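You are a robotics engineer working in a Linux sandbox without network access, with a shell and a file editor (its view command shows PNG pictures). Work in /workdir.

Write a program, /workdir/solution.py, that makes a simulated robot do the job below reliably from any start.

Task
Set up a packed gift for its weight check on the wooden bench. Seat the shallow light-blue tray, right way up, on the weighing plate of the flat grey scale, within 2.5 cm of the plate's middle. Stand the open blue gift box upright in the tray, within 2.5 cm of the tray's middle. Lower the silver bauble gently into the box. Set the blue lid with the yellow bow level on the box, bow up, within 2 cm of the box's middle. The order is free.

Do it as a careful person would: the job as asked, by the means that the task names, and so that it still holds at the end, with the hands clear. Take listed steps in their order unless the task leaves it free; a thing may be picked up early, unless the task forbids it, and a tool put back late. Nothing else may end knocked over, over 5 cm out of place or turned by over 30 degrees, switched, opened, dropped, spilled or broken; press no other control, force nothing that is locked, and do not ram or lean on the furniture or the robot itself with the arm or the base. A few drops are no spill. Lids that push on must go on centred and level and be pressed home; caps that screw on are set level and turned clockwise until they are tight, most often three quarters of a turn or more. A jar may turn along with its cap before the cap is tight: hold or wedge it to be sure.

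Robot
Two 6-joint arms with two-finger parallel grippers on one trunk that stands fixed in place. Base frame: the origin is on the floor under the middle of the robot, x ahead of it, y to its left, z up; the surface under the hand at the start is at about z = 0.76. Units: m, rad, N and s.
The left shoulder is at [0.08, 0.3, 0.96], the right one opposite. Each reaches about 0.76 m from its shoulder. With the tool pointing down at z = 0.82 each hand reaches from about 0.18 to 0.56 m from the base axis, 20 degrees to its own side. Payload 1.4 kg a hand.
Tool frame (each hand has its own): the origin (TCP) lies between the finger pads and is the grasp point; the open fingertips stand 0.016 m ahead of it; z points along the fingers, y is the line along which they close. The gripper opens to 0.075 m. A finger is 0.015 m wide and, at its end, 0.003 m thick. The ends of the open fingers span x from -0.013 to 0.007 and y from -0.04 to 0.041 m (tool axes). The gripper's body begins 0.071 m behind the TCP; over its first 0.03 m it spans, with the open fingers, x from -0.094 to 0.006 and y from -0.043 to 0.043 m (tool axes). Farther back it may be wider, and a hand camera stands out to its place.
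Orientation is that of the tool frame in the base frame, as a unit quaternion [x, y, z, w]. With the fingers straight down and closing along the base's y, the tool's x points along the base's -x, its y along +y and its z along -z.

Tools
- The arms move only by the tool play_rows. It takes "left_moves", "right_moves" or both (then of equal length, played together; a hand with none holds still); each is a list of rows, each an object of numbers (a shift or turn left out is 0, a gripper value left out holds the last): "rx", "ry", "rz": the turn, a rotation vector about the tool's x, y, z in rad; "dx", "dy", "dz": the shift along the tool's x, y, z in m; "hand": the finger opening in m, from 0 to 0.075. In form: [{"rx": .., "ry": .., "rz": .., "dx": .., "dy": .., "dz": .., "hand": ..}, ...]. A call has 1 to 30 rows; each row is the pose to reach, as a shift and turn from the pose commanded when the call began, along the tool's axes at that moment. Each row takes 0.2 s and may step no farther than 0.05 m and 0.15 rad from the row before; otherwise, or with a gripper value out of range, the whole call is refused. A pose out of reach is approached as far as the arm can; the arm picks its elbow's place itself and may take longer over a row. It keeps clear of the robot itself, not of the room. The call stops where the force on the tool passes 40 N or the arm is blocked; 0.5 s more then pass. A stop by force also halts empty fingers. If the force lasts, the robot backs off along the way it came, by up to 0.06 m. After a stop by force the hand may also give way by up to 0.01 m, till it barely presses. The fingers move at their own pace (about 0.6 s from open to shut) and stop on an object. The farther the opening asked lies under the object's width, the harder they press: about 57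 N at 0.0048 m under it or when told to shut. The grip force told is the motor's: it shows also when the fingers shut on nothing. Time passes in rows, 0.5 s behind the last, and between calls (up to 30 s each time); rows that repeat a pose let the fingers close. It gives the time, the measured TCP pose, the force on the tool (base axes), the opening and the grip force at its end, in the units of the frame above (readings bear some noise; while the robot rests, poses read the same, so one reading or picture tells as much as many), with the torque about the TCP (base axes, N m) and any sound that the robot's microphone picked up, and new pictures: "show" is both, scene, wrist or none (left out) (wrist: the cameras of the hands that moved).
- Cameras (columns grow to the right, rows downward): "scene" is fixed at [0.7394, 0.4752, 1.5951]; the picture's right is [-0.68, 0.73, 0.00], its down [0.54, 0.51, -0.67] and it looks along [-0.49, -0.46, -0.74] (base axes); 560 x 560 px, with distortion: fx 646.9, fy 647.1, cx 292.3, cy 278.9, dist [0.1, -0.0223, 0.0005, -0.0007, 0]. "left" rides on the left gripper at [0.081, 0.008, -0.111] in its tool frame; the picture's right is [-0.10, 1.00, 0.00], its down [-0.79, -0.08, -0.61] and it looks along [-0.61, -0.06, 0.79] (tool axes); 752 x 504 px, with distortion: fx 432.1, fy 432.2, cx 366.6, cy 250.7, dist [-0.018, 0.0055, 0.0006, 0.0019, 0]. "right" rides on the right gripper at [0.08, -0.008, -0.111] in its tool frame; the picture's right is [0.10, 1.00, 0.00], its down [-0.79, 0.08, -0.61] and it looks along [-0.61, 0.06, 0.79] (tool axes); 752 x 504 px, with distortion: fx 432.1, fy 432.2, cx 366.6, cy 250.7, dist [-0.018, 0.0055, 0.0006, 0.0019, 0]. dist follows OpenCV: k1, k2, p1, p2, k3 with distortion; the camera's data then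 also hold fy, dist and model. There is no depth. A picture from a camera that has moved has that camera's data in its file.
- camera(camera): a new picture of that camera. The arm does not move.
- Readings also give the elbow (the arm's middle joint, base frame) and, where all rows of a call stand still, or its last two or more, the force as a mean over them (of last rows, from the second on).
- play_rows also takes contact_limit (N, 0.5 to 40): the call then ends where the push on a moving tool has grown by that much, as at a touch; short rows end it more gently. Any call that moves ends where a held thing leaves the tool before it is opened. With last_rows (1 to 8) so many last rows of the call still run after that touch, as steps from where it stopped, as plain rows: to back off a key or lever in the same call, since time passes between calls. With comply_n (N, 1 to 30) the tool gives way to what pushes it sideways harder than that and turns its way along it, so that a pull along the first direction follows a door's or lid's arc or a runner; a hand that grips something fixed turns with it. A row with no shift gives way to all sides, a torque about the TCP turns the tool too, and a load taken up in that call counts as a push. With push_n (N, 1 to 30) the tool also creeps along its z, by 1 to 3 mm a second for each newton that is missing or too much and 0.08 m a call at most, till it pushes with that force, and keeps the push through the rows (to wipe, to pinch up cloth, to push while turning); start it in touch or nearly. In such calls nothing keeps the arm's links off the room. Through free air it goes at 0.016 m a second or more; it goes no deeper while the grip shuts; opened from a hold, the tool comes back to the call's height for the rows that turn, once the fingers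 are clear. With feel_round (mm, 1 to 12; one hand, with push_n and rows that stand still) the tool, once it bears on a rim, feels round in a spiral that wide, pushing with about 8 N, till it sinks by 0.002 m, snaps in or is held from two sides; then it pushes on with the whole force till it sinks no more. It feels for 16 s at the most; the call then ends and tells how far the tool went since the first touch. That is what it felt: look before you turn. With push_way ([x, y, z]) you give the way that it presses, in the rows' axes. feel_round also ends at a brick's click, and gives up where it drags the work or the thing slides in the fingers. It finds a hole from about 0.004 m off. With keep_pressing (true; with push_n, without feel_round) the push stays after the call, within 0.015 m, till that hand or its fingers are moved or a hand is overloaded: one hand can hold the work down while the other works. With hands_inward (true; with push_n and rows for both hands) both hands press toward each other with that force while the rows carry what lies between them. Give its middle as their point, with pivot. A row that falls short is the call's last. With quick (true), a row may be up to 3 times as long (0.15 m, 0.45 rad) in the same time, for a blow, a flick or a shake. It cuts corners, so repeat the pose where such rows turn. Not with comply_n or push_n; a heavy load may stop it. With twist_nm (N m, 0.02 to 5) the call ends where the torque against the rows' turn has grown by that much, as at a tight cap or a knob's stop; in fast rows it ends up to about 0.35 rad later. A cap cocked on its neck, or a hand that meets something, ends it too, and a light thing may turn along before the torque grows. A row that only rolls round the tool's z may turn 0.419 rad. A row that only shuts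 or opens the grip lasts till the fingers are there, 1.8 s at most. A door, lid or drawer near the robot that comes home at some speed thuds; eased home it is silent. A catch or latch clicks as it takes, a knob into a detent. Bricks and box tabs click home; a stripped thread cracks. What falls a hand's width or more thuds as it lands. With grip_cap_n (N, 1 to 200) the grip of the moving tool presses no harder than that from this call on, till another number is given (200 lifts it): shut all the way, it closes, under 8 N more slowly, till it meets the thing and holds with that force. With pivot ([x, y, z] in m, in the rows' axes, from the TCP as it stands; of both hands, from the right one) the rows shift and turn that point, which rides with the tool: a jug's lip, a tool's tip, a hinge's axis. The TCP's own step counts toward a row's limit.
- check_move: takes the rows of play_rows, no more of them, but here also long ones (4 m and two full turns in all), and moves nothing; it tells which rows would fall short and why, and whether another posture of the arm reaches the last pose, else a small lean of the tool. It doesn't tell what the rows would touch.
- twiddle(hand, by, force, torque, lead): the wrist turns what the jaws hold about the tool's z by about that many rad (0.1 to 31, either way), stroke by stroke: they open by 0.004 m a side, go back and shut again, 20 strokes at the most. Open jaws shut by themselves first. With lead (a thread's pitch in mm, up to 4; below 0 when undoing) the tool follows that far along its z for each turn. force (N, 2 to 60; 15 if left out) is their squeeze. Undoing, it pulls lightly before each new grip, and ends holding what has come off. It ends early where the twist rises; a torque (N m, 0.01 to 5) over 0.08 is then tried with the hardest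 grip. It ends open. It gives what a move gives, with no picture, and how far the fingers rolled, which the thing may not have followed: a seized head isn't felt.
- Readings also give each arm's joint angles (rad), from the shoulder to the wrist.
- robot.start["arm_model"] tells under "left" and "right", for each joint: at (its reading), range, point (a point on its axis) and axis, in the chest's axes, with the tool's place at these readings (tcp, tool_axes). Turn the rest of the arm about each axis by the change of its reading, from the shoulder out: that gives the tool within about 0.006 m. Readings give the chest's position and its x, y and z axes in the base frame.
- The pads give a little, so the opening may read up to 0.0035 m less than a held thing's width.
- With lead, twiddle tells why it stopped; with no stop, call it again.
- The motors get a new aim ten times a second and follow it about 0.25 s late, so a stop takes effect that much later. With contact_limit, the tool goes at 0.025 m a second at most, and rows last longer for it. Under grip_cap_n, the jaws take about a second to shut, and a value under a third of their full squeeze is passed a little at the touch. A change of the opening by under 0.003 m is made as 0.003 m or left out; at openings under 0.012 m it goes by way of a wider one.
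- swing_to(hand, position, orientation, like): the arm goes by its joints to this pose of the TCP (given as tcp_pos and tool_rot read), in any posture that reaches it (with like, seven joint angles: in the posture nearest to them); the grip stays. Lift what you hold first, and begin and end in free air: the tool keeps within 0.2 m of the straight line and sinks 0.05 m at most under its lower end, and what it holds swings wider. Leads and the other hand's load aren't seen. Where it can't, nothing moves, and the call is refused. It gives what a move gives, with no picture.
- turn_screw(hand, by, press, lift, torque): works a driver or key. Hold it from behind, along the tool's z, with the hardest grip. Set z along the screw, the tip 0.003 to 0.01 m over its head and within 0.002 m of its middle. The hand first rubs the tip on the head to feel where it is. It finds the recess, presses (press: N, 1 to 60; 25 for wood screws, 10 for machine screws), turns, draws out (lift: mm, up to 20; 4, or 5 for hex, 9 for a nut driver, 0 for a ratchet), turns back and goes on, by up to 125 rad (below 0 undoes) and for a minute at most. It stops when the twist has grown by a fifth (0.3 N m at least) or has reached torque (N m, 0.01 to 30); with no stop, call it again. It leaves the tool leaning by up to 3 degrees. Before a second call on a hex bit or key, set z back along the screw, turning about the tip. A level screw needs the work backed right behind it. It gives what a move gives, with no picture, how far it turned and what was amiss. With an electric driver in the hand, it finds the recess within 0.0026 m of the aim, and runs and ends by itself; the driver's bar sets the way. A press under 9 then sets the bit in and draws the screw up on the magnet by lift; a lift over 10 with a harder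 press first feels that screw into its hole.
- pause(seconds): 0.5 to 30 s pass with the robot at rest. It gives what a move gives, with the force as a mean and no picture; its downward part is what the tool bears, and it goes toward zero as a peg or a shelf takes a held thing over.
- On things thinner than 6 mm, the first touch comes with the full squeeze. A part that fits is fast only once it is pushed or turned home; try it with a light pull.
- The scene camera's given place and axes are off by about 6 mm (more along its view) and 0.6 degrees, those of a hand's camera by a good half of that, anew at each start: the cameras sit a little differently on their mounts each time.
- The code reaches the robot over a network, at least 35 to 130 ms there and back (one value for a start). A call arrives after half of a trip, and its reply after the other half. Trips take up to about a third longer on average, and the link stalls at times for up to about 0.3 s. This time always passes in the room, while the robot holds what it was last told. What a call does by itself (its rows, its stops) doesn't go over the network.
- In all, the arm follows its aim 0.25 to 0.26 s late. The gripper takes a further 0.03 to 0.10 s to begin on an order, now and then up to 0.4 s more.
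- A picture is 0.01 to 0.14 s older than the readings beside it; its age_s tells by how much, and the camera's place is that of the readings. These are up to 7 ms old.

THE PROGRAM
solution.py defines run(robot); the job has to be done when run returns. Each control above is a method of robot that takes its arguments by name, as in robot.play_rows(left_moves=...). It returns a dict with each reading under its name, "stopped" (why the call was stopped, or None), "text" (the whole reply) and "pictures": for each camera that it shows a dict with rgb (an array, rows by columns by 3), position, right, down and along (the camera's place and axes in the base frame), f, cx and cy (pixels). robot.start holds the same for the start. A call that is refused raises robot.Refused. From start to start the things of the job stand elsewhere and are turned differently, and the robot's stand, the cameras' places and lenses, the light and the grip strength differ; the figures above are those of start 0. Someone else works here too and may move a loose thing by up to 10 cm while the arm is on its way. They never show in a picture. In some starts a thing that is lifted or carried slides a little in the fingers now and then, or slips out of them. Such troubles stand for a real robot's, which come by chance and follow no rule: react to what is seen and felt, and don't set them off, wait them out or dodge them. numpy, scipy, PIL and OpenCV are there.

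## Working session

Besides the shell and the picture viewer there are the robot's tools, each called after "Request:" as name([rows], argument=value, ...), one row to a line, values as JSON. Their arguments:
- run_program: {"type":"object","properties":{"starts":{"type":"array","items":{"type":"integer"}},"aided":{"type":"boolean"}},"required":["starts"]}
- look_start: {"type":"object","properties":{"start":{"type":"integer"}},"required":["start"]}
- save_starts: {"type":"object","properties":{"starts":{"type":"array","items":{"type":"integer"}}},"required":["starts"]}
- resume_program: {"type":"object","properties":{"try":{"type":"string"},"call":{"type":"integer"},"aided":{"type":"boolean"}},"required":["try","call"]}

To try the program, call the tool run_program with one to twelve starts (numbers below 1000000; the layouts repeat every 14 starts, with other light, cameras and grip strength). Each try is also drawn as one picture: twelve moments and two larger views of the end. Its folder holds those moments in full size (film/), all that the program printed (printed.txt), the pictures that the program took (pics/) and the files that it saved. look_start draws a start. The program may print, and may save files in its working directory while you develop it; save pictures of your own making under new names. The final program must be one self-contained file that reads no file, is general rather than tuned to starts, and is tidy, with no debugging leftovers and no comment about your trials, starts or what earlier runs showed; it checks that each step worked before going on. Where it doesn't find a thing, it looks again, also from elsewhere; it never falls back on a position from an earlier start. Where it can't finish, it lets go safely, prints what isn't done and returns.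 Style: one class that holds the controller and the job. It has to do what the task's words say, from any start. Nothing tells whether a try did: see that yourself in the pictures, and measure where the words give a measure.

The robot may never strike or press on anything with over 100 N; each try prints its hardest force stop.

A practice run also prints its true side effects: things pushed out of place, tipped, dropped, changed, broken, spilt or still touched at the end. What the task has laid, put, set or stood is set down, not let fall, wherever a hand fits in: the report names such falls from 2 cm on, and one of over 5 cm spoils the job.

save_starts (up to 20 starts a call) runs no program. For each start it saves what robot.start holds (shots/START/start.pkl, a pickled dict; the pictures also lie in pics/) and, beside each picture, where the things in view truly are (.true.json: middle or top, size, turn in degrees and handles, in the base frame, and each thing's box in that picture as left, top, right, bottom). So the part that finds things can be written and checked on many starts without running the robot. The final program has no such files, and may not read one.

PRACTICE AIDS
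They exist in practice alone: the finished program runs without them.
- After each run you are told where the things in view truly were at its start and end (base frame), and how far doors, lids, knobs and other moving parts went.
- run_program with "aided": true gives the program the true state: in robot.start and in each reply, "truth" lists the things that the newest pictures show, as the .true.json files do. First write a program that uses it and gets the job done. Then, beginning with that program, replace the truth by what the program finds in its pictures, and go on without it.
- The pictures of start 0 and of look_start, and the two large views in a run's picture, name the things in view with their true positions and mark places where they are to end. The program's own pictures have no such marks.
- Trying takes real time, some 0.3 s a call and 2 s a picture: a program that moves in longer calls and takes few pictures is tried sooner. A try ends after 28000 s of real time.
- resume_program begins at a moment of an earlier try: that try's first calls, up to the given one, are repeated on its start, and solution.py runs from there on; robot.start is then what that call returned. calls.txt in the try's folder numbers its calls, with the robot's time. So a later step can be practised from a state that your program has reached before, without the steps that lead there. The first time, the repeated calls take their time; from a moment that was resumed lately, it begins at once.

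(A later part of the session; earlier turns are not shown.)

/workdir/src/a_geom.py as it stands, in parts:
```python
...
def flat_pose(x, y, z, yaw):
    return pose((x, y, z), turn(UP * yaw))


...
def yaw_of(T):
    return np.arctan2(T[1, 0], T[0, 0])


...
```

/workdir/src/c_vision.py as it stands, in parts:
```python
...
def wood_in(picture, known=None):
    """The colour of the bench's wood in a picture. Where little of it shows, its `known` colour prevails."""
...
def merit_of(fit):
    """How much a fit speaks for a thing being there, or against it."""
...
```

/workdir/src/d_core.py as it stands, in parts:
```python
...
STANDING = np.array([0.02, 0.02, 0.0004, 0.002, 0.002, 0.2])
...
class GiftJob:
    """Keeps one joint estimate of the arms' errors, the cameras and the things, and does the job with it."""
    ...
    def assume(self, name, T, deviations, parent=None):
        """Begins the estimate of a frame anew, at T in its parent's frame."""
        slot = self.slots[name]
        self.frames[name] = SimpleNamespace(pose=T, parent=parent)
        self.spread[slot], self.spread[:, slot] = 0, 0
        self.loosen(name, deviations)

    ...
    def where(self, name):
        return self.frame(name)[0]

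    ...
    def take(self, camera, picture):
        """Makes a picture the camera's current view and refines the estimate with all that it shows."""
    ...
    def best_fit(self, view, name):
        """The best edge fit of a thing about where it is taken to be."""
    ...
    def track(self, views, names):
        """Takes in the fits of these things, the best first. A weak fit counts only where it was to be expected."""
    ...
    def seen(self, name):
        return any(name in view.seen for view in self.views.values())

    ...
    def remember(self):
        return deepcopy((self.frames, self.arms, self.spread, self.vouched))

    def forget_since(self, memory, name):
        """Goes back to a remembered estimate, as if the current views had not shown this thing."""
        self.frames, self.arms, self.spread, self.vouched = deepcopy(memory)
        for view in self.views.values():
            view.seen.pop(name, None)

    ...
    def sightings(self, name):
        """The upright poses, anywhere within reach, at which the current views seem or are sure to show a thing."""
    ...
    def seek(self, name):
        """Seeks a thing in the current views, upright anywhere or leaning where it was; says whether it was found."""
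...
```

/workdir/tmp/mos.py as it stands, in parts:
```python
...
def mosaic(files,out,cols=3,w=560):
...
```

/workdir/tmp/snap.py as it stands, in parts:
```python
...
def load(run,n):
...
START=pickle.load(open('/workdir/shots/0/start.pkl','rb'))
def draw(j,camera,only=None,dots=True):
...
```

View /workdir/runs/041_start10/film.png

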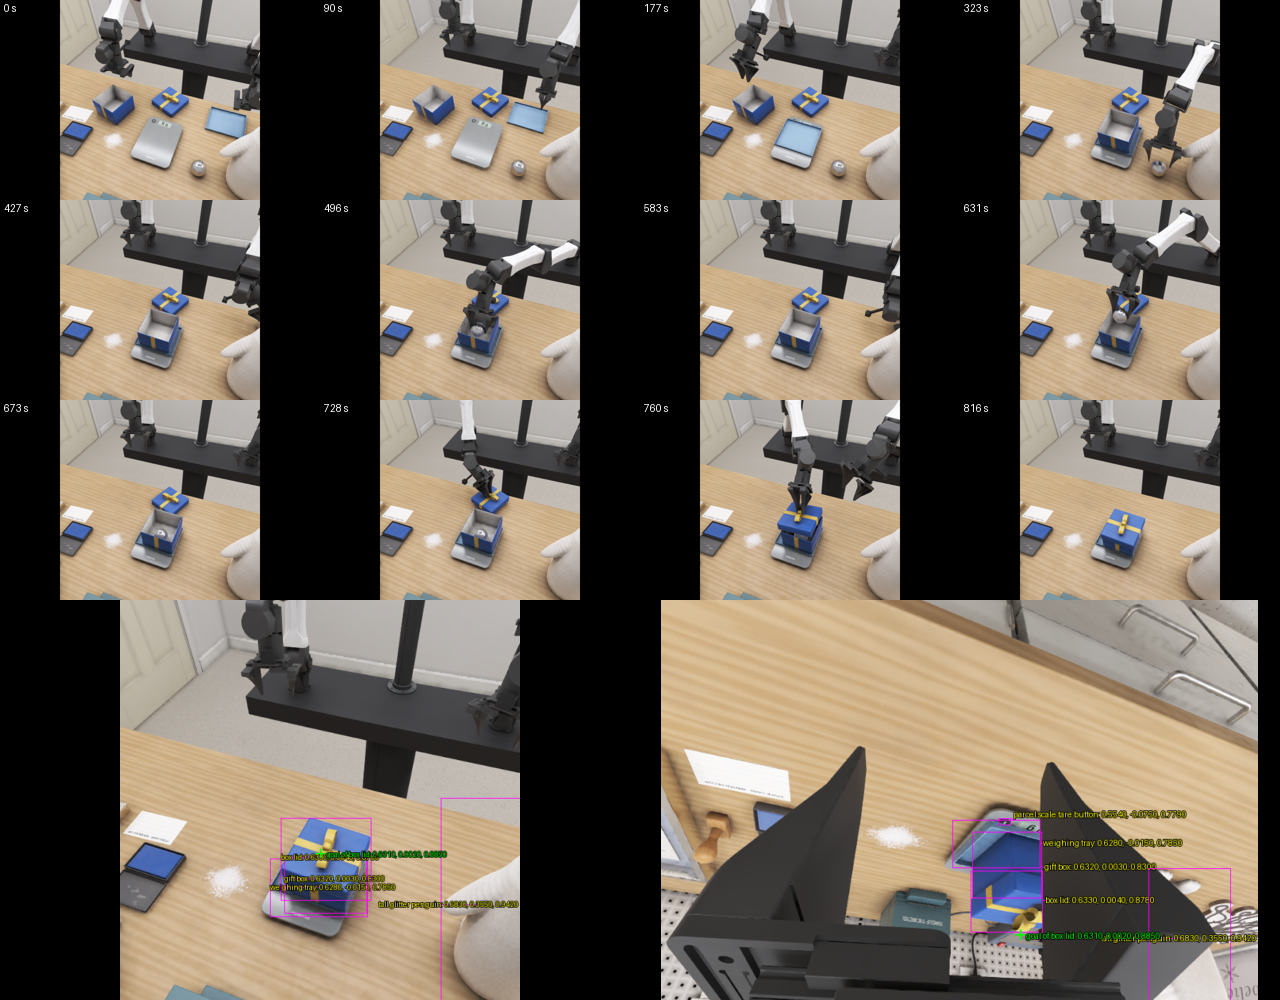

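```bash
cd /workdir && awk -F'[# ]' '$2<85' runs/041_start10/dev.txt | cut -c1-200 | head -90
```

```text
#0 look scene pic 2 
#0 look right pic 2 
#0 look left pic 2 
#0 seek scale True [632.9 -14.1 760. ] ['scene']
#0 seek box True [ 544.1 -277.7  760. ] ['scene', 'right']
#0 seek tray True [434.4 250.5 760. ] ['scene', 'left']
#0 seek lid True [402.6 -38.4 759.9] ['scene', 'right']
#0 seek bauble True [707.8 178.4 790. ] ['scene']
#0 SURVEY
#1 glide right 161 to [ 270. -270.  980.] top 980 err [-0.1 -0.6 -0.4  0.3  0.1 -0.1] F [-0.2, -0.6, -2.2] gap 0.0749
#2 glide left 170 to [270. 270. 980.] top 980 err [-1.5 -0.9  0.3 -0.1 -0.2 -0.2] F [1.0, -0.3, -1.9] gap 0.0749
#3 look scene pic 3  lid:59/0/1.00/0.98/s1 tray:59/0/0.94/0.91/s1 box:88/0/0.96/0.92/s1 scale:70/0/0.80/0.82/s0 bauble:38/0/0.95/0.97/s1
#4 look left pic 4  lid:82/0/0.95/0.88/s1 tray:116/0/1.00/0.88/s8 box:59/0/0.94/0.98/s2 scale:33/0/0.70/0.73/s4 bauble:39/0/0.93/0.85/s1
#5 look right pic 5  lid:86/0/0.95/0.93/s2 tray:57/0/1.00/0.82/s1 box:85/0/0.89/0.90/s2 scale:41/0/0.75/0.77/s1
#6 look scene pic 6  lid:59/0/1.00/0.98/s0 tray:59/0/0.94/0.89/s1 box:88/0/0.96/0.92/s1 scale:70/0/0.80/0.82/s0 bauble:37/0/0.93/0.97/s1
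#6 WATCH right [636.6 -19.1 760. ] True
#8 glide right 340 to [524. -76. 879.] top 984 err [-1.8  1.1 -2.1 -0.6  0.4  0.2] F [-5.1, -1.8, -0.3] gap 0.0749
#9 look right pic 7  (lid:12/0/1.00/0.70) (tray:18/0/1.00/0.70) scale:135/0/0.78/0.81/s9 bauble:21/0/0.95/0.85/s0
#11 glide right 340 to [ 270. -270.  980.] top 980 err [ 1.4  0.3 -2.   0.3 -0.3 -0.2] F [-1.6, -0.1, -2.1] gap 0.0749
#11    truth tray [0.436, 0.245, 0.766] [0.76, 0.772] -90.0 0 est [434.4 247.7 760.1] yaw 90.4 lean 0.0
#11    truth box [0.546, -0.282, 0.808] [0.76, 0.857] -106.0 0 est [ 548.6 -279.5  760. ] yaw 74.2 lean 0.1
#11    truth bauble [0.709, 0.174, 0.797] [0.76, 0.835] 94.0 0 est [709.  178.1 790. ] yaw 0.7 lean 0.0
#11    truth lid [0.406, -0.044, 0.786] [0.76, 0.812] 67.0 0 est [406.8 -42.  760. ] yaw 67.3 lean 0.0
#11 placed set()
#11 PLAN tray left tilt 37>37 hd 0>0 at [-11.  83.] seat [ 0. -5.  0.] c0.69
#11 PICK tray left [422.8 331.1 780.8]
#12 glide left 205 to [399. 331. 838.] top 987 err [-0.2  0.1 -2.9  0.   0.6 -0. ] F [-0.6, 0.3, 2.3] gap 0.0244
#13 look scene pic 8  lid:59/0/1.00/0.98/s0 (tray:19/40/0.31/-0.13) box:88/0/0.96/0.92/s1 scale:70/0/0.80/0.82/s0 bauble:40/0/1.00/0.97/s1
#14 look left pic 9  (tray:9/98/0.07/-0.09) (scale:52/0/0.70/0.69) bauble:22/0/0.96/0.08/s3
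#14 seek_near tray True
#14    truth tray [0.437, 0.155, 0.766] [0.76, 0.772] -90.0 0 est [433.7 158.2 759.5] yaw 89.9 lean 0.5
#15 glide left 98 to [423. 242. 806.] top 830 err [ 0.8  1.2  1.6 -0.  -0.1  0.2] F [-2.9, 2.0, -0.1] gap 0.0244
#15 settle 1 calls miss 0.9 [-0.8 -1.2 -1.6  0.   0.1 -0.2]
#16 look scene pic 10  lid:59/0/1.00/0.98/s0 tray:59/0/1.00/0.93/s1 box:88/0/0.96/0.92/s0 scale:70/0/0.80/0.82/s0 bauble:38/0/0.95/0.97/s1
#17 look left pic 11  tray:98/0/0.86/0.58/s4 scale:78/0/0.76/0.79/s1 bauble:20/0/1.00/0.85/s1
#17    truth tray [0.437, 0.155, 0.766] [0.76, 0.772] -90.0 0 est [432.  157.9 759.7] yaw 90.0 lean 0.2
#20 settle 3 calls miss 0.7 [-0.4  0.1  1.8 -0.3 -0.9 -0. ]
#21 look scene pic 12  lid:59/0/1.00/0.98/s0 tray:58/0/1.00/0.93/s0 box:88/0/0.96/0.92/s0 scale:70/0/0.80/0.82/s0 bauble:39/0/0.97/0.97/s1
#22 look left pic 13  tray:117/0/1.00/0.63/s4 scale:80/0/0.78/0.79/s2 bauble:23/0/1.00/0.85/s1
#22    truth tray [0.437, 0.155, 0.766] [0.76, 0.772] -90.0 0 est [432.  157.9 759.7] yaw 90.1 lean 0.3
#23 glide left 23 to [421. 241. 781.] top 804 err [-1.3  0.1 -0.5  0.1  0.2 -0. ] F [-0.3, 1.6, 2.3] gap 0.0244
#23 settle 1 calls miss 1.0 [ 1.3 -0.1  0.5 -0.1 -0.2  0. ]
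#24 look scene pic 14  lid:59/0/1.00/0.98/s0 tray:58/0/1.00/0.87/s0 box:88/0/0.96/0.92/s0 scale:70/0/0.80/0.82/s0 bauble:39/0/0.97/0.97/s1
#25 look left pic 15  tray:122/2/0.96/0.59/s1 scale:72/0/0.99/0.75/s2 bauble:21/0/0.88/0.85/s1
#25    truth tray [0.437, 0.155, 0.766] [0.76, 0.772] -90.0 0 est [431.9 157.8 759.7] yaw 90.1 lean 0.3
#26 fingers left 0.0 {'grip_cap_n': 25} -> 0.001 26.1 
#27 glide left 20 to [418. 242. 799.] top 799 err [-3.1  0.3 -3.3  0.1  0.7  0. ] F [-0.1, 0.4, -3.2] gap 0.001
#28 look scene pic 16  lid:59/0/1.00/0.98/s0 tray:51/0/1.00/0.86/s1 box:88/0/0.96/0.92/s0 scale:70/0/0.80/0.82/s0 bauble:39/0/0.97/0.97/s1
#29 look left pic 17  tray:99/2/0.97/0.66/s35 scale:75/0/0.83/0.79/s3
#29    truth tray [0.434, 0.154, 0.78] [0.772, 0.789] -91.0 1 est [429.  156.9 774.5] yaw 89.8 lean 1.0
#29    in hand [ 2.4  4.  -1.3  0.4  0.5  0.3]
#29 WAY tilt 37 hd 1 seat [ 0. -5.  0.] c0.00
#30 glide left 260 to [608.  70. 820.] top 860 err [-194.7  140.9   25.2    1.     0.8   -0.6] F [0.5, 0.3, 0.5] gap 0.0
#30 SAY Trouble: the left arm did not finish its move (stopped in row 9 (left hand): the held thing left the tool; the commanded pose is now the measured one).
#30 SURVEY
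#31 fingers left 0.012 {} -> 0.0119 0.2 
#32 glide left 24 to [413. 211. 869.] top 869 err [ 0.4 -0.3  1.1 -0.1 -0.4 -0. ] F [0.8, 0.4, -3.1] gap 0.0119
#33 glide left 196 to [270. 270. 980.] top 980 err [-0.8 -1.3  0.5 -0.3  0.1 -0.2] F [-2.8, -1.1, -2.8] gap 0.0749
#34 look scene pic 18  lid:59/0/1.00/0.98/s0 tray:61/0/1.00/0.94/s17 box:88/0/0.96/0.92/s0 scale:70/0/0.80/0.82/s0 bauble:39/0/0.97/0.97/s1
#35 look left pic 19  lid:86/0/0.96/0.89/s1 tray:107/0/1.00/0.86/s1 box:64/0/0.94/0.98/s1 scale:36/0/0.72/0.75/s1 bauble:40/0/0.95/0.91/s1
#36 look right pic 20  lid:87/0/0.98/0.93/s1 tray:74/2/0.97/0.78/s2 box:85/0/0.89/0.90/s0 scale:42/0/0.75/0.78/s0
#36    truth tray [0.432, 0.158, 0.766] [0.76, 0.772] -91.0 0 est [427.5 155.4 760.1] yaw 89.4 lean 0.1
#36    truth box [0.546, -0.282, 0.808] [0.76, 0.857] -106.0 0 est [ 545.9 -284.6  760. ] yaw 74.3 lean 0.1
#36    truth bauble [0.709, 0.174, 0.797] [0.76, 0.835] 94.0 0 est [705.1 173.6 789.9] yaw 0.7 lean 0.0
#36    truth lid [0.406, -0.044, 0.786] [0.76, 0.812] 67.0 0 est [403.7 -47.4 760. ] yaw 67.5 lean 0.0
#36 placed set()
#36 PLAN tray left tilt 33>33 hd -1>0 at [-11.  83.] seat [ 0. -5.  0.] c1.01
#36 PICK tray left [417.8 239.  781.4]
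#37 glide left 196 to [396. 239. 840.] top 981 err [0.2 0.6 0.3 0.3 0.3 0.2] F [-0.4, -0.4, 1.7] gap 0.0231
#38 look scene pic 21  lid:59/0/1.00/0.98/s0 tray:60/0/1.00/0.90/s1 box:88/0/0.96/0.92/s0 scale:70/0/0.80/0.82/s0 bauble:38/0/0.95/0.97/s1
#39 look left pic 22  tray:124/0/1.00/0.57/s2 scale:86/0/0.80/0.81/s2 bauble:22/0/0.96/0.69/s1
#39    truth tray [0.432, 0.158, 0.766] [0.76, 0.772] -91.0 0 est [427.3 155.4 760. ] yaw 89.5 lean 0.1
#40 glide left 40 to [418. 239. 806.] top 840 err [ 1.2 -0.5  2.1 -0.1 -0.1  0.1] F [-4.2, -0.5, 1.1] gap 0.0231
#40 settle 1 calls miss 1.0 [-1.2  0.5 -2.1  0.1  0.1 -0.1]
#41 look scene pic 23  lid:59/0/1.00/0.98/s0 tray:59/0/1.00/0.93/s0 box:88/0/0.96/0.92/s0 scale:70/0/0.80/0.82/s0 bauble:39/0/0.97/0.97/s1
#42 look left pic 24  tray:120/0/1.00/0.57/s0 scale:80/0/0.78/0.79/s2 bauble:21/0/0.95/0.85/s1
#42    truth tray [0.432, 0.158, 0.766] [0.76, 0.772] -91.0 0 est [427.3 155.4 759.9] yaw 89.5 lean 0.1
#43 glide left 27 to [418. 239. 781.] top 808 err [-1.   1.  -0.4 -0.1 -0.1 -0. ] F [0.9, -0.5, 2.4] gap 0.0231
#44 settle 2 calls miss 0.5 [-0.2  0.2 -0.4  0.3  0.5  0.2]
#45 look scene pic 25  lid:59/0/1.00/0.98/s0 tray:58/0/1.00/0.89/s0 box:88/0/0.96/0.92/s0 scale:70/0/0.80/0.82/s0 bauble:40/0/1.00/0.97/s1
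#46 look left pic 26  tray:113/0/0.86/0.53/s1 scale:71/0/1.00/0.77/s1 bauble:21/0/0.95/0.85/s1
#46    truth tray [0.432, 0.158, 0.766] [0.76, 0.772] -91.0 0 est [427.4 155.4 759.9] yaw 89.5 lean 0.2
#47 fingers left 0.0 {'grip_cap_n': 25} -> 0.001 37.6 
#48 glide left 20 to [421. 238. 802.] top 802 err [-1.9  0.9 -2.2  0.1  0.6  0. ] F [2.7, -0.8, -4.1] gap 0.001
#49 look scene pic 27  lid:59/0/1.00/0.98/s0 tray:50/0/1.00/0.91/s1 box:88/0/0.96/0.92/s0 scale:70/0/0.80/0.82/s0 bauble:40/0/1.00/0.97/s1
#50 look left pic 28  tray:102/1/0.97/0.64/s37 scale:79/0/0.75/0.79/s3
#50    truth tray [0.429, 0.157, 0.783] [0.776, 0.79] -91.0 1 est [425.4 153.1 776.6] yaw 89.2 lean 0.4
#50    in hand [ 2.2 -2.1  1.5 -0.7  0.6  0.2]
#50 WAY tilt 34 hd 1 seat [ 0. -5.  0.] c0.02
#52 glide left 264 to [615.  64. 823.] top 861 err [-2.7 -0.1 -2.2  0.   0.2 -0.2] F [-2.2, -0.1, 0.9] gap 0.001
```

```bash
cd /workdir && cat src/c_vision.py
```

```text
# ---------------------------------------------------------------- pictures

WOOD_COLOUR = np.array([1.17, 1.0, 0.77], np.float32)
ALIKE = dict(tray=("box", "lid"), box=("tray", "lid"), lid=("box",))


def ramp(values, start, end):
    return np.clip((values - start) / (end - start), 0, 1)


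def softened(picture):
    return cv2.GaussianBlur(picture["rgb"].astype(np.float32), (0, 0), 1.0) + 2


def wood_in(picture, known=None):
    """The colour of the bench's wood in a picture. Where little of it shows, its `known` colour prevails."""
    sample = softened(picture)[::4, ::4].reshape(-1, 3)
    sample = sample[sample[:, 1] > 0.45 * np.percentile(sample[:, 1], 90)]
    warmth, lime = np.log(sample[:, 0] / sample[:, 2]), np.log(sample[:, 1] ** 2 / sample[:, 0] / sample[:, 2]) / 2
    if known is None:
        return np.median(sample[np.abs(warmth - np.percentile(warmth[lime < 0.2], 90) + 0.03) < 0.09], axis=0)
    alike = sample[np.abs(warmth - np.log(known[0] / known[2])) < 0.09]
    return np.median(np.vstack([alike, np.tile(known, (150, 1))]), axis=0)


def make_view(picture, known_wood):
    """A picture with its colours balanced on the bench's wood, and maps of what each pixel may be."""
    rgb, gain = picture["rgb"].astype(np.float32), WOOD_COLOUR / wood_in(picture, known_wood)
    red, light, blue = np.log(softened(picture) * gain).transpose(2, 0, 1)
    cool, lime = blue - red, light - (red + blue) / 2
    depth = cool - 0.5 * light
    deep = ramp(depth, 0.42, 0.58) * ramp(cool, 0.2, 0.3)
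    yellow = ramp(lime, 0.17, 0.25) * ramp(cool, -0.5, -0.65)
    wood = ramp(cool, -0.22, -0.32) * (1 - yellow) * ramp(light, -1.0, -0.8)
    neutral = ramp(cool, -0.3, -0.2) * ramp(cool, 0.2, 0.12)
    lit, bluish = ramp(light, -0.7, -0.5), ramp(cool, 0.08, 0.18)
    colours = dict(blue=deep, yellow=yellow, wood=wood, bluish=bluish, pale=bluish * ramp(depth, 0.72, 0.55) * lit,
                   grey=neutral * lit, dim=ramp(light, -0.05, -0.15),
                   liner=neutral * ramp(light, -1.2, -0.9), shiny=neutral * ramp(light, -0.9, -0.6),
                   button=neutral * ramp(light, -0.25, -0.5), green=neutral * lit * ramp(lime, 0.02, 0.06))
    return SimpleNamespace(
        mixes=[rgb * gain @ mix for mix in MIXES], colours=colours, cool=cool, covered=np.zeros_like(light),
        size=np.array(rgb.shape[1::-1]), focal=np.array([picture["f"], picture["fy"]]),
        centre=np.array([picture["cx"], picture["cy"]]), dist=np.array(picture["dist"]))


def camera_pose(picture):
    axes = np.array([picture["right"], picture["down"], picture["along"]]).T
    return pose(picture["position"], Rotation.from_matrix(axes).as_matrix())


def project(view, points):
    """Pixels of points given in the camera's frame, and which of them are in the picture."""
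    depth = points[..., 2]
    x, y = (points[..., i] / np.maximum(depth, 1e-3) for i in (0, 1))
    r2 = np.minimum(x * x + y * y, 3.0)
    k1, k2, p1, p2, k3 = view.dist
    radial = 1 + r2 * (k1 + r2 * (k2 + r2 * k3))
    u = (x * radial + 2 * p1 * x * y + p2 * (r2 + 2 * x * x)) * view.focal[0] + view.centre[0]
    v = (y * radial + p1 * (r2 + 2 * y * y) + 2 * p2 * x * y) * view.focal[1] + view.centre[1]
    seen = (depth > 0.02) & (r2 < 2.0) & (u > 5) & (v > 5) & (u < view.size[0] - 6) & (v < view.size[1] - 6)
    return np.stack([u, v], -1), seen


def cover(view, solids):
    """Marks the pixels that these convex solids (corners in the camera's frame) hide."""
    for corners in solids:
        if corners[:, 2].min() > 0.01:
            cv2.fillConvexPoly(view.covered, cv2.convexHull(project(view, corners)[0].round().astype(np.int32)), 1.0)


def read_map(image, pixels):
    flat = np.clip(pixels, -10, 4000).reshape(-1, pixels.shape[-2], 2).astype(np.float32)
    return cv2.remap(image, flat, None, cv2.INTER_LINEAR, borderMode=cv2.BORDER_REPLICATE).reshape(pixels.shape[:-1])


def before_wood(view, points):
    """Which of these points (camera frame) have the bare bench behind them, so that nothing can be there."""
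    pixels, seen = project(view, points)
    return seen & (read_map(cv2.erode(view.colours["wood"], np.ones((7, 7))), pixels[None])[0] > 0.95)


def entry_along(T, low, high, points):
    """Where the rays from the camera to these points enter a block at T, as a share of the way; inf if they miss it."""
    eye = inverse(T)[:3, 3]
    rays = points @ T[:3, :3]
    rays[np.abs(rays) < 1e-9] = 1e-9
    a, b = (low - eye) / rays, (high - eye) / rays
    enter, leave = np.minimum(a, b).max(-1), np.maximum(a, b).min(-1)
    return np.where((enter < leave) & (leave > 0), enter, np.inf)


def hidden(name, others, points, outline=False):
    """Which points of a thing the others hide; with `outline`, also those in front of a thing of like colour."""
    result = np.zeros(points.shape[:-1], bool)
    for other, T in others.items():
        low, high = bounds_of(other)
        blocks = BLOCKS[other] if (name, other) == ("bauble", "box") else [(low, high - UP * 0.002)]
        alike = other in ALIKE.get(name, ())
        for low, high in blocks:
            result |= entry_along(T, low, high, points) < np.where(alike & np.asarray(outline), 1e9, 1.0)
    return result


def colour_match(view, name, rotations, positions, others):
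    """For many poses (camera frame), how well the colours fit: near 1 for a whole match, below 0 for bare bench.

    The first result is for the whole thing, the second for those parts of it that are in sight."""
    shape = SHAPES[name]
    colours, places, normals, weights = shape.spots
    if shape.radius:
        facing = -positions / np.linalg.norm(positions, axis=1, keepdims=True)
        across = np.cross(rotations[:, :, 2], facing)
        across /= np.linalg.norm(across, axis=1, keepdims=True) + 1e-9
        rotations = np.stack([across, np.cross(facing, across), facing], 2)
    points = (rotations @ places.T).transpose(0, 2, 1) + positions[:, None]
    facing = np.sum((rotations @ normals.T).transpose(0, 2, 1) * points, 2) / np.linalg.norm(points, axis=2)
    weights = weights * np.where(colours == "beside", facing < 0, ramp(facing, -0.05, -0.3))
    pixels, seen = project(view, points)
    seen &= (read_map(view.covered, pixels) < 0.5) & ~hidden(name, others, points)
    telling = seen & ~hidden(name, others, points, True)
    wood, own = read_map(view.colours["wood"], pixels), read_map(view.colours[shape.colour], pixels)
    merit = 0.5 * wood - own
    for colour in set(colours) - {"beside"}:
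        spots = colours == colour
        found, blue, pale = (read_map(view.colours[key], pixels[:, spots]) for key in (colour, "blue", "pale"))
        if colour == "pale" and "box" in others:
            shaded = np.linalg.norm(points[:, spots] - others["box"][:3, 3], axis=-1) < 0.14
            found = np.where(shaded, read_map(view.colours["bluish"], pixels[:, spots]), found)
        merit[:, spots] = found - (1 - found) * np.maximum(wood[:, spots], 0.6 * np.maximum(blue, pale))
    shown = weights * seen * ~np.isin(colours, ("beside", "yellow"))
    return (np.sum(merit * weights * telling, 1) / np.sum(weights * np.where(colours == "beside", 0.5, 1.0), 1),
            (np.sum(merit * shown, 1) + 0.4) / (np.sum(shown, 1) + 1))


def roundness(view, middles, radius):
    """For many places of a ball (camera frame), how well the picture's edges run round it: 1 at the most."""
    facing = middles / np.linalg.norm(middles, axis=1, keepdims=True)
    across = np.cross(facing, [0, 1, 0])
    across /= np.linalg.norm(across, axis=1, keepdims=True)
    angles = np.linspace(0, 2 * np.pi, 41)[:, None]
    out = np.cos(angles) * across[:, None] + np.sin(angles) * np.cross(facing, across)[:, None]
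    rings = [project(view, middles[:, None] + share * radius * out)[0] for share in (0.8, 0.95, 1.1, 1.25)]
    shades = np.array([[read_map(view.mixes[m], ring) for ring in rings] for m in (COOL_MIX, DARK_MIX)])
    outward = np.sum(np.diff(shades[..., 1:] + shades[..., :-1], axis=1) ** 2, (0, 1))
    around = np.sum(np.diff(shades[:, 1:] + shades[:, :-1], axis=3) ** 2, (0, 1))
    return np.mean((outward - around) / (outward + around + 0.01), 1)


def climb_colours(view, name, guess, spread, others, rounds=5, count=250):
    """The pose near the guess (camera frame, covariance `spread`) whose colours fit best, and how well they do."""
    rng = np.random.default_rng(0)
    root = np.linalg.cholesky(spread)
    middle, width = np.zeros(6), np.eye(6) * 1.3
    for _ in range(rounds):
        draws = np.vstack([middle, middle + rng.standard_normal((count, 6)) @ width.T])
        changes = draws @ root.T
        match = colour_match(view, name, turn(changes[:, 3:]) @ guess[:3, :3], guess[:3, 3] + changes[:, :3], others)[0]
        order = np.argsort(0.003 * np.sum(draws ** 2, 1) - match)
        best = draws[order[:count // 12]]
        middle, width = best.mean(0), np.linalg.cholesky(np.cov(best.T) + 0.1 * width @ width.T)
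    return nudged(guess, changes[order[0]]), match[order[0]]


def ahead_part(corners, depths):
    """The corners of that part of a convex solid whose depth is over 0."""
    ahead = depths > 0
    cuts = [a + (b - a) * near / (near - far) for a, near in zip(corners[ahead], depths[ahead])
            for b, far in zip(corners[~ahead], depths[~ahead])]
    return np.vstack([corners[ahead], *cuts])


def edge_points(view, shape, T, spacing=5.0):
    """Points along the edges of a shape at T (camera frame): place, edge direction, falling side, mix, edge number.

    The edges of the outline have even numbers, the marks odd ones."""
    eye = inverse(T)[:3, 3]
    if shape.radius:
        radius, distance = shape.radius, np.linalg.norm(eye)
        if distance < 1.5 * radius:
            return None
        toward = eye / distance
        across = np.cross(toward, [0.3, 0.5, 0.8])
        across /= np.linalg.norm(across)
        count = int(np.clip(2 * radius / distance * view.focal[0], 36, 120))
        angles = np.arange(count)[:, None] * 2 * np.pi / count
        out = np.cos(angles) * across + np.sin(angles) * np.cross(toward, across)
        places = toward * radius ** 2 / distance + out * radius * np.sqrt(1 - (radius / distance) ** 2)
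        return places, np.cross(toward, out), out, np.full(count, shape.mix), np.arange(count) * 6 // count * 2
    edges = [(*m.ends, m.falling, m.mix, 2 * i + 1) for i, m in enumerate(shape.marks)
             if m.normal @ (eye - m.ends[0]) > 0.12 * np.linalg.norm(eye - m.ends[0])]
    if len(shape.hull):
        hull = ahead_part(shape.hull, apply(T, shape.hull)[:, 2] - 0.015)
        if len(hull) < 4:
            return None
        corners = apply(T, hull)
        ring = hull[ConvexHull(corners[:, :2] / corners[:, 2:], qhull_options="QJ").vertices]
        edges += [(a, b, a - shape.hull.mean(0), shape.mix, 2 * i)
                  for i, (a, b) in enumerate(zip(ring, np.roll(ring, -1, 0)))
                  if min(a[2], b[2]) < shape.outlined or eye[2] - shape.height > 0.6 * np.linalg.norm(eye)]
    parts = []
    for start, end, falling, mix, number in edges:
        ends = apply(T, [start, end])
        length = np.linalg.norm(np.diff(ends[:, :2] / np.maximum(ends[:, 2:], 0.015), axis=0)) * view.focal[0]
        count = int(min((length - 3) / spacing, 60))
        if count > 0:
            share = (2.5 + (np.arange(count)[:, None] + 0.5) / count * (length - 5)) / length
            along = (end - start) / np.linalg.norm(end - start)
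            parts.append((start + share * (end - start), np.tile(along, (count, 1)), np.tile(falling, (count, 1)),
                          np.full(count, mix), np.full(count, number)))
    return [np.concatenate(column) for column in zip(*parts)] if parts else None


def measure_edges(view, shape, T, unseen, reach):
    """Seeks the shape's edges within `reach` steps of where T puts them. A step is a pixel, or more near the lens."""
    found = edge_points(view, shape, T)
    if found is None:
        return None
    places, along, falling, mix, number = found
    pixels, seen = project(view, apply(T, places))
    tangent = project(view, apply(T, places + 1e-4 * along))[0] - pixels
    tangent /= np.linalg.norm(tangent, axis=1, keepdims=True) + 1e-12
    normal = tangent[:, ::-1] * [1, -1]
    normal *= np.sign(np.sum(normal * (project(view, apply(T, places + 1e-3 * falling))[0] - pixels), 1))[:, None]
    keep = seen & ~unseen(T, places, number % 2 == 0)
    if keep.sum() < 6:
        return None
    places, pixels, tangent, normal, mix, number = (a[keep] for a in (places, pixels, tangent, normal, mix, number))
    normal *= np.clip(0.14 / apply(T, places)[:, 2:], 1, 3)
    steps = np.arange(-int(reach) - 4, int(reach) + 4.01, 0.5)
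    lines = pixels[:, None] + steps[:, None] * normal[:, None]

    def fall_of(m, rows):
        profile = sum(read_map(view.mixes[m], lines[rows] + s * tangent[rows, None]) for s in (-1.5, 0, 1.5)) / 3
        return -np.gradient(cv2.GaussianBlur(profile, (9, 1), 1.4), 0.5, axis=1)

    fall = np.zeros(lines.shape[:2])
    for m in np.unique(mix):
        rows = mix == m
        fall[rows] = np.hypot(fall_of(COOL_MIX, rows), fall_of(DARK_MIX, rows)) if m == ANY_MIX else fall_of(m, rows)
    fall /= LEAST_FALL[mix, None]
    blocked = cv2.dilate(read_map(view.covered, lines), np.ones((1, 9))) > 0.5
    peak = (fall > 1) & (fall >= np.roll(fall, 1, 1)) & (fall > np.roll(fall, -1, 1))
    peak &= (np.abs(steps) <= reach) & ~blocked
    # At an edge of a blue thing the hue has to change too, not the shade alone. The tray's has a bluish inner side,
    # unlike that of the grey scale under it.
    deeper, inner, outer = (np.roll(read_map(view.cool, lines), shift, 1) for shift in (8, 5, -5))
    peak[mix <= COOL_MIX] &= (inner - outer > 0.12)[mix <= COOL_MIX]
    peak[mix == COOL_MIX] &= (np.maximum(deeper, inner) > 0.06)[mix == COOL_MIX]
    merit = peak * np.sqrt(np.maximum(fall, 0)) * np.exp(-0.5 * (steps / reach) ** 2)
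    best = np.clip(merit.argmax(1), 1, len(steps) - 2)
    before, at, after = (fall[np.arange(len(best)), best + i] for i in (-1, 0, 1))
    hit = merit.max(1) > 0
    offset = np.where(hit, steps[best] + 0.25 * (before - after) / np.minimum(before - 2 * at + after, -1e-6), 0)
    free = hit | ~blocked[:, len(steps) // 2]
    return SimpleNamespace(places=places[free], normal=normal[free], number=number[free], hit=hit[free],
                           target=(pixels + offset[:, None] * normal)[free], total=len(keep))


def edge_errors(view, edges, T):
    """How many steps the found edges lie from the shape's at T, and how a nudge of T moves the shape's."""
    points = apply(T, edges.places)
    per_pixel = edges.normal / np.sum(edges.normal ** 2, 1, keepdims=True)
    error = np.sum((edges.target - project(view, points)[0]) * per_pixel, 1)
    pull = per_pixel * view.focal / points[:, 2:]
    pull = np.c_[pull, -np.sum(pull * points[:, :2], 1) / points[:, 2]]
    return error, np.c_[pull, np.cross(points - T[:3, 3], pull)]


def weighed(edges, weight, error, slope):
    """Errors and slopes scaled to unit noise, allowing for a blur that swells or shrinks the whole outline."""
    root = np.sqrt(weight)
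    rows, swell = root[:, None] * np.c_[error, slope], 0.5 * root * (edges.number % 2 == 0)
    size = swell @ swell + 1e-9
    rows -= np.outer(swell, swell @ rows) * (1 - (1 + size) ** -0.5) / size
    return rows[:, 0], rows[:, 1:]


def fit_edges(view, shape, start, guess, spread, unseen, reaches):
    """Refines a pose (camera frame) on the picture's edges, held toward the guess, whose covariance is `spread`."""
    T, stiffness = start, np.linalg.inv(spread)
    for reach in reaches:
        edges = measure_edges(view, shape, T, unseen, reach)
        if edges is None or edges.hit.sum() < 6:
            return None
        # Points on one edge err together, so a long edge counts as a few points only.
        trust = edges.hit / (0.5 ** 2 + 0.25 ** 2 * np.bincount(edges.number, edges.hit)[edges.number])
        for tolerance in np.maximum(reach * np.array([1.0, 0.5, 0.3, 0.2]), 1.0):
            error, slope = edge_errors(view, edges, T)
            weight = trust / (1 + (error / tolerance) ** 2) ** 2
            error, slope = weighed(edges, weight, error, slope)
            T = nudged(T, np.linalg.solve(slope.T @ slope + stiffness,
                                          slope.T @ error + stiffness @ difference(guess, T)))
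    error, slope = edge_errors(view, edges, T)
    good = edges.hit & (np.abs(error) < 1.5)
    error, slope = weighed(edges, weight, error, slope)
    return SimpleNamespace(pose=T, slope=slope, error=error, edges=edges, good=good)


def fit_thing(view, name, start, guess, spread, others, reach=10):
    """An edge fit of a thing, with the count of edge points for it and against it."""
    def unseen(T, places, outline):
        points = apply(T, places)
        ribbon = outline & (np.abs(places[:, 0]) < 0.011) & (shape.colour == "blue")
        return hidden(name, others, points, outline) | ribbon | (entry_along(T, *BOW, points) < 1) & (name == "lid")

    shape = SHAPES[name]
    fit = fit_edges(view, shape, start, guess, spread, unseen, np.geomspace(reach, 3, 2 + int(np.log2(reach / 2))))
    if fit is None:
        return None
    edges = fit.edges
    pixels = project(view, apply(fit.pose, edges.places))[0]
    missed = ~fit.good & (edges.number % 2 == 0)
    # Near their foot the glossy blue walls mirror the bench, and an edge may not show.
    faint = missed & (edges.places[:, 2] < 1e-4) & (shape.colour == "blue")
    wrong = (read_map(view.colours["wood"], pixels - 3.5 * edges.normal) > 0.5) & ~faint
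    if shape.colour in ("blue", "pale"):
        wrong |= read_map(view.colours[shape.colour.replace("pale", "bluish")], pixels + 3.5 * edges.normal) > 0.5
    fit.count, fit.against = int(fit.good.sum()), int(np.sum(missed & wrong)) // (3 if shape.radius else 1)
    fit.share = fit.count / (len(fit.good) - 0.6 * faint.sum())
    fit.match, fit.hue = np.ravel(colour_match(view, name, fit.pose[None, :3, :3], fit.pose[None, :3, 3], others))
    fit.convincing = (fit.count >= 20 and fit.share > 0.5 and fit.against < 3 + 0.12 * fit.count
                      and fit.hue > (-0.3 if shape.radius or fit.count * fit.share ** 4 > 80 else 0.25))
    fit.strong = fit.convincing and fit.count * fit.share ** 2 + 30 * fit.match > (35 if shape.radius else 45)
    if shape.radius:
        # Unlike a white patch on the bench, a mirror ball has dim parts. In the box, its outline will do.
        dim = read_map(view.colours["dim"], pixels - 3.5 * edges.normal).mean() > 0.15
        boxed = "box" in others and np.abs(apply(inverse(others["box"]), fit.pose[:3, 3]) - SEATS[name]).max() < 0.04
        fit.strong = fit.convincing and fit.share > 0.68 and (fit.strong and dim or boxed and fit.count > 30)
    return fit


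def convincing(fit):
    return fit is not None and fit.convincing


def merit_of(fit):
    """How much a fit speaks for a thing being there, or against it."""
    if fit is None:
        return 0.0
    if not convincing(fit):
        return min(0.0, 100 * fit.match) - 1e-3 * fit.against
    return fit.count * fit.share - 2 * fit.against + 50 * fit.match


def seek_thing(view, name, camera, places, spread, others):
    """The upright poses, at the best of many places (base frame), that the picture bears out for a thing, each with
    whether it is sure."""
    shape = SHAPES[name]
    back = inverse(camera)
    pixels, seen = project(view, apply(back, places + UP * shape.height * (not shape.radius)))
    likely = view.colours["liner" if name == "box" else shape.colour] + (name == "lid") * view.colours["yellow"]
    places = places[seen & (read_map(cv2.blur(likely, (15, 15)), pixels[None])[0] > 0.25)] if seen.any() else places[:0]
    if not len(places):
        return []
    yaws = np.arange(0, max(shape.symmetry, 0.1), np.pi / 12)
    match = np.array([colour_match(view, name, np.tile(back[:3, :3] @ turn(UP * yaw), (len(places), 1, 1)),
                                   apply(back, places), others)[0] for yaw in yaws])
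    # A mirror ball may have the colours of what is behind it, so its outline counts for more.
    promise = match + 2 * roundness(view, apply(back, places), shape.radius) if shape.radius else match
    found, left = [], match > (0.05 if shape.radius else 0.2)
    for _ in range(8 if shape.radius else 3):
        if not left.any():
            break
        i, j = np.unravel_index(np.where(left, promise, -np.inf).argmax(), match.shape)
        guess = back @ flat_pose(*places[j], yaws[i])
        start = guess if shape.radius else climb_colours(view, name, guess, spread(places[j]), others)[0]
        fit = fit_thing(view, name, start, guess, spread(places[j]), others)
        if convincing(fit):
            T, sure = camera @ fit.pose, fit.strong and fit.match > 0.35
            if shape.radius and fit.count <= 40:
                # A fine pattern has edges near every point of a small circle.
                sure = sure and roundness(view, fit.pose[None, :3, 3], shape.radius)[0] > 0.45
            found.append((flat_pose(*T[:2, 3], places[j, 2], yaw_of(T)), sure))
        near = np.linalg.norm(places - places[j], axis=1) < 0.6 * shape.half.min()
        left[np.ix_(np.abs(wrapped(yaws - yaws[i], max(shape.symmetry, 0.1))) < 0.7, near)] = False
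    return found
```

```bash
cd /workdir && cat > tmp/t63.py <<'EOF'
exec(open('/workdir/tmp/snap.py').read().split("if __name__")[0])
def first(run):
    d=sorted(glob.glob(f'/workdir/runs/{run}*'))[0]
    pics={}
    for c in ('scene','right','left'):
        camera,pic,state=pickle.load(open(f'{d}/snap000{c}.pkl','rb'));pic['rgb']=cv2.imdecode(pic['rgb'],1);pics[c]=pic
        if c=='scene':st=state
    j=GiftJob(SimpleNamespace(start=START));j.frames,j.arms,j.spread,j.readings=pickle.loads(st)
    j.wood={c:wood_in(p) for c,p in pics.items()}
    for c,p in pics.items():j.take(c,p)
    return j
if __name__=='__main__':
    j=first('041_start10')
    for T,sure in j.sightings('scale'):print(T[:3,3],np.degrees(yaw_of(T)),sure)
    j.seek('scale');print(np.degrees(yaw_of(j.where('scale'))))
    T=j.where('scale')
    ims=[]
    for yaw in (0,np.pi):
        j.assume('scale',T@flat_pose(0,0,0,yaw),STANDING)
        for v in j.views.values():v.seen.clear()
        j.track(j.views.values(),['scale'])
        im,txt=draw(j,'scene',['scale']);print(txt,merit_of(j.views['scene'].seen['scale']));ims.append(im)
    mosaic(ims,'/workdir/tmp/a.png',2,750)
EOF
python3 tmp/t63.py
```

```text
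[ 0.63 -0.01  0.76] -90.61882438258715 True
[ 0.63 -0.01  0.76] 89.38554647079233 True
89.36211765647644
 scale:70/0/0.80/0.86/0.82 98.53896103896103
 scale:84/0/1.00/0.95/0.93 131.56019671580623
```

View /workdir/tmp/a.png

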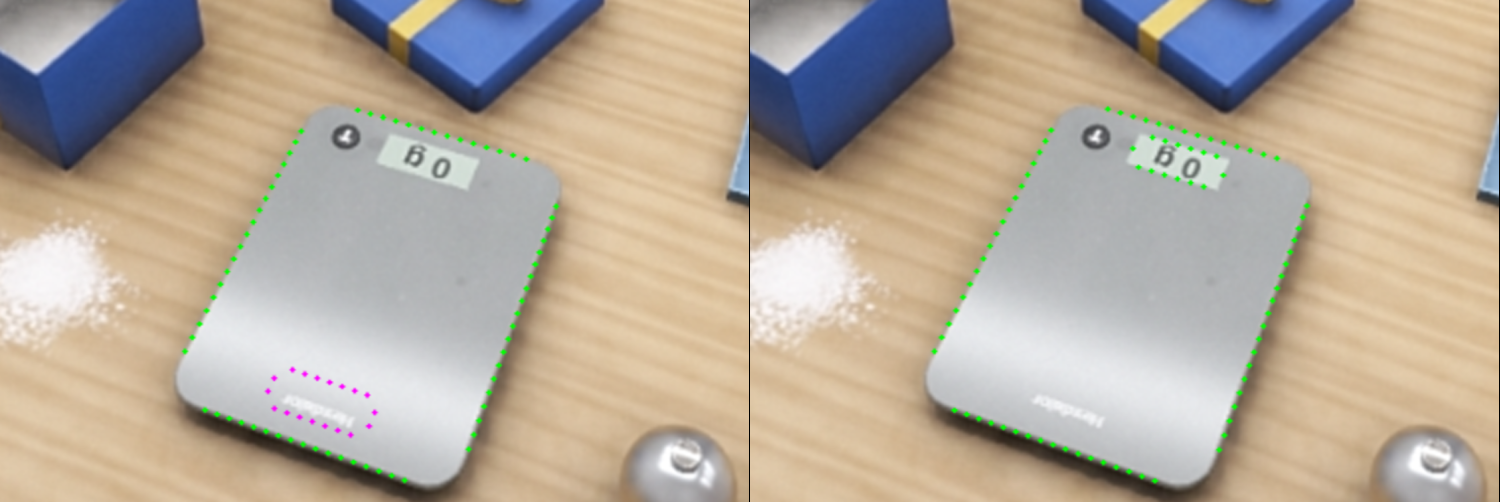

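```bash
cd /workdir && cat > tmp/t64.py <<'EOF'
exec(open('/workdir/tmp/t63.py').read().split("if __name__=='__main__':\n    j=first")[0])
j=first('041_start10');name='scale'
G=[T for T,s in j.sightings(name) if s];mem=j.remember();ims=[]
for T in G:
    j.forget_since(mem,name);j.assume(name,T,STANDING);j.track(j.views.values(),[name])
    for c,v in j.views.items():
        f=v.seen.get(name) or j.best_fit(v,name)
        print(round(np.degrees(yaw_of(T))),c,name in v.seen,merit_of(f),f and (f.count,f.against,f.share,f.match,f.hue,f.convincing,f.strong))
        if c!='scene':ims.append(draw(j,c,[name])[0])
mosaic(ims,'/workdir/tmp/a.png',2,600)
EOF
python3 tmp/t64.py
```

```text
-91 scene True 132.55380763007062 (85, 0, np.float64(1.0), np.float64(0.9510761526014123), np.float64(0.928941798844236), np.True_, np.True_)
-91 right False -0.015 (36, 15, np.float64(0.4444444444444444), np.float64(0.2315360712153571), np.float64(0.422191428002857), np.False_, np.False_)
-91 left False 30.63421658986175 (24, 0, np.float64(0.7741935483870968), np.float64(0.24107142857142858), np.float64(0.9500000000000001), np.True_, np.False_)
89 scene True 98.53896103896103 (70, 0, np.float64(0.7954545454545454), np.float64(0.8571428571428571), np.float64(0.8170212765957446), np.True_, np.True_)
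89 right False 50.73214285714286 (36, 0, np.float64(1.0), np.float64(0.29464285714285715), np.float64(0.8470588235294118), np.True_, np.False_)
89 left False 24.025974025974026 (25, 0, np.float64(0.5681818181818182), np.float64(0.19642857142857142), np.float64(0.6266666666666667), np.True_, np.False_)
```

```bash
cd /workdir && awk -F'[# ]' '($2>=200 && $2<=216) || ($2>=265 && $2<=279)' runs/041_start10/dev.txt | grep " look " | cut -c1-170; python3 tmp/snap.py 041_start10 208 214 215 275 276 209 box bauble; python3 - <<'EOF'
import pickle
L=pickle.load(open('/workdir/runs/041_start10/log.pkl','rb'))
for n in list(range(207,217))+list(range(274,280)):
    name,k,o=L[n-1]
    if name=='play_rows':print(n,len(k['left_moves']),o['left_tcp_pos'],o['left_force'],o['left_wrist_torque'],o['left_joint angles'])
EOF
```

```text
#201 look scene pic 88  lid:23/0/1.00/0.95/s0 tray:42/0/1.00/0.93/s0 box:60/1/0.92/0.94/s2 scale:41/0/0.69/0.26/s1 bauble:25/0/0.83/0.86/s1
#202 look left pic 89  box:63/0/0.98/0.96/s1 bauble:70/0/0.78/0.74/s1
#205 look scene pic 90  lid:22/0/0.98/0.97/s0 tray:40/0/0.95/0.93/s0 box:60/1/0.92/0.95/s1 scale:41/0/0.69/0.27/s1 bauble:27/0/0.90/0.86/s3
#206 look left pic 91  box:56/0/1.00/0.97/s3 bauble:70/0/0.78/0.75/s1
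#208 look scene pic 92  lid:21/0/1.00/0.91/s0 tray:41/0/0.98/0.93/s1 box:52/0/0.90/0.93/s1 scale:41/0/0.69/0.26/s1 bauble:24/0/0.86/0.79/s13
#209 look left pic 93  box:79/0/1.00/0.88/s10 bauble:37/0/0.84/0.55/s2
#214 look scene pic 94  lid:21/0/1.00/0.90/s0 tray:42/0/1.00/0.93/s1 box:52/1/0.90/0.93/s0 scale:41/0/0.69/0.27/s1 (bauble:11/0/0.48/0.81)
#215 look left pic 95  box:78/0/1.00/0.90/s48 bauble:37/0/0.84/0.18/s1
#266 look scene pic 113  lid:23/0/1.00/0.89/s1 tray:35/0/0.85/0.93/s1 box:58/1/0.91/0.96/s2 scale:36/0/0.67/0.32/s0 bauble:28/0/0.90/0.77/s1
#267 look left pic 114  box:30/0/1.00/0.97/s1 bauble:73/0/0.81/0.81/s1
#269 look scene pic 115  lid:22/0/0.98/0.86/s0 tray:37/0/0.90/0.93/s0 box:58/1/0.91/0.98/s2 scale:36/0/0.67/0.32/s0 bauble:26/0/0.87/0.77/s2
#270 look left pic 116  box:27/0/1.00/0.97/s2 bauble:74/0/0.83/0.78/s1
#272 look scene pic 117  (lid:16/0/1.00/0.95) tray:39/0/0.95/0.93/s1 box:52/0/0.91/0.88/s1 scale:36/0/0.67/0.32/s0 bauble:25/0/0.86/0.79/s8
#273 look left pic 118  box:103/0/1.00/0.91/s7 bauble:23/0/0.62/0.68/s1
#275 look scene pic 119  (lid:16/0/0.94/0.95) tray:38/0/0.93/0.93/s1 box:53/1/0.91/0.88/s1 scale:36/0/0.67/0.33/s0 bauble:25/0/0.83/0.76/s1
#276 look left pic 120  box:80/0/1.00/0.91/s4 bauble:20/0/0.56/0.60/s1
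208 scene  box:52/0/0.90/0.14/0.93 bauble:24/0/0.86/0.32/0.79
214 scene  box:52/1/0.90/0.14/0.93 (bauble:11/0/0.48/0.40/0.81)
215 left  box:78/0/1.00/0.17/0.90 bauble:37/0/0.84/-0.15/0.18
275 scene  box:53/1/0.91/0.08/0.88 bauble:25/0/0.83/0.38/0.76
276 left  box:80/0/1.00/0.20/0.91 bauble:20/0/0.56/-0.08/0.60
209 left  box:79/0/1.00/0.17/0.88 bauble:37/0/0.84/-0.00/0.55
207 26 [0.6395, -0.0267, 0.8832] [-3.2, 2.1, -0.1] [0.0, -0.05, 0.01] [0.588, 1.203, 0.0, 0.546, 0.555, 1.962, 0.335]
210 10 [0.646, -0.0279, 0.8871] [2.9, -2.3, 1.2] [0.02, 0.05, 0.0] [0.585, 1.218, 0.0, 0.517, 0.543, 1.963, 0.335]
211 7 [0.6413, -0.025, 0.8685] [6.2, -5.4, 0.4] [0.04, 0.05, 0.0] [0.586, 1.227, 0.0, 0.555, 0.532, 1.969, 0.335]
212 10 [0.6437, -0.0267, 0.8765] [7.3, -5.8, -0.4] [0.0, 0.12, 0.01] [0.586, 1.262, 0.0, 0.456, 0.592, 1.969, 0.332]
213 8 [0.6445, -0.0271, 0.8835] [-9.0, 4.8, -1.2] [-0.07, -0.09, -0.03] [0.586, 1.255, 0.0, 0.449, 0.595, 1.969, 0.332]
216 15 [0.6318, -0.0157, 0.8326] [6.3, -4.9, -3.1] [0.02, 0.03, 0.08] [0.585, 1.321, 0.0, 0.456, 0.641, 1.981, 0.346]
274 8 [0.634, -0.0246, 0.8745] [1.9, -1.3, 0.2] [0.0, -0.01, 0.07] [0.572, 1.208, 0.0, 0.539, 0.599, 1.885, 0.325]
277 20 [0.6337, -0.0255, 0.8394] [-7.7, 5.5, 0.4] [-0.07, 0.0, -0.05] [0.578, 1.253, 0.0, 0.581, 0.532, 1.904, 0.318]
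278 3 [0.6347, -0.0257, 0.8389] [-7.5, 5.6, -0.2] [-0.11, 0.0, 0.01] [0.579, 1.264, 0.0, 0.562, 0.538, 1.906, 0.318]
279 13 [0.6223, -0.0157, 0.8422] [3.3, -2.0, -1.9] [0.02, 0.08, -0.02] [0.574, 1.29, 0.0, 0.452, 0.707, 1.901, 0.321]
```

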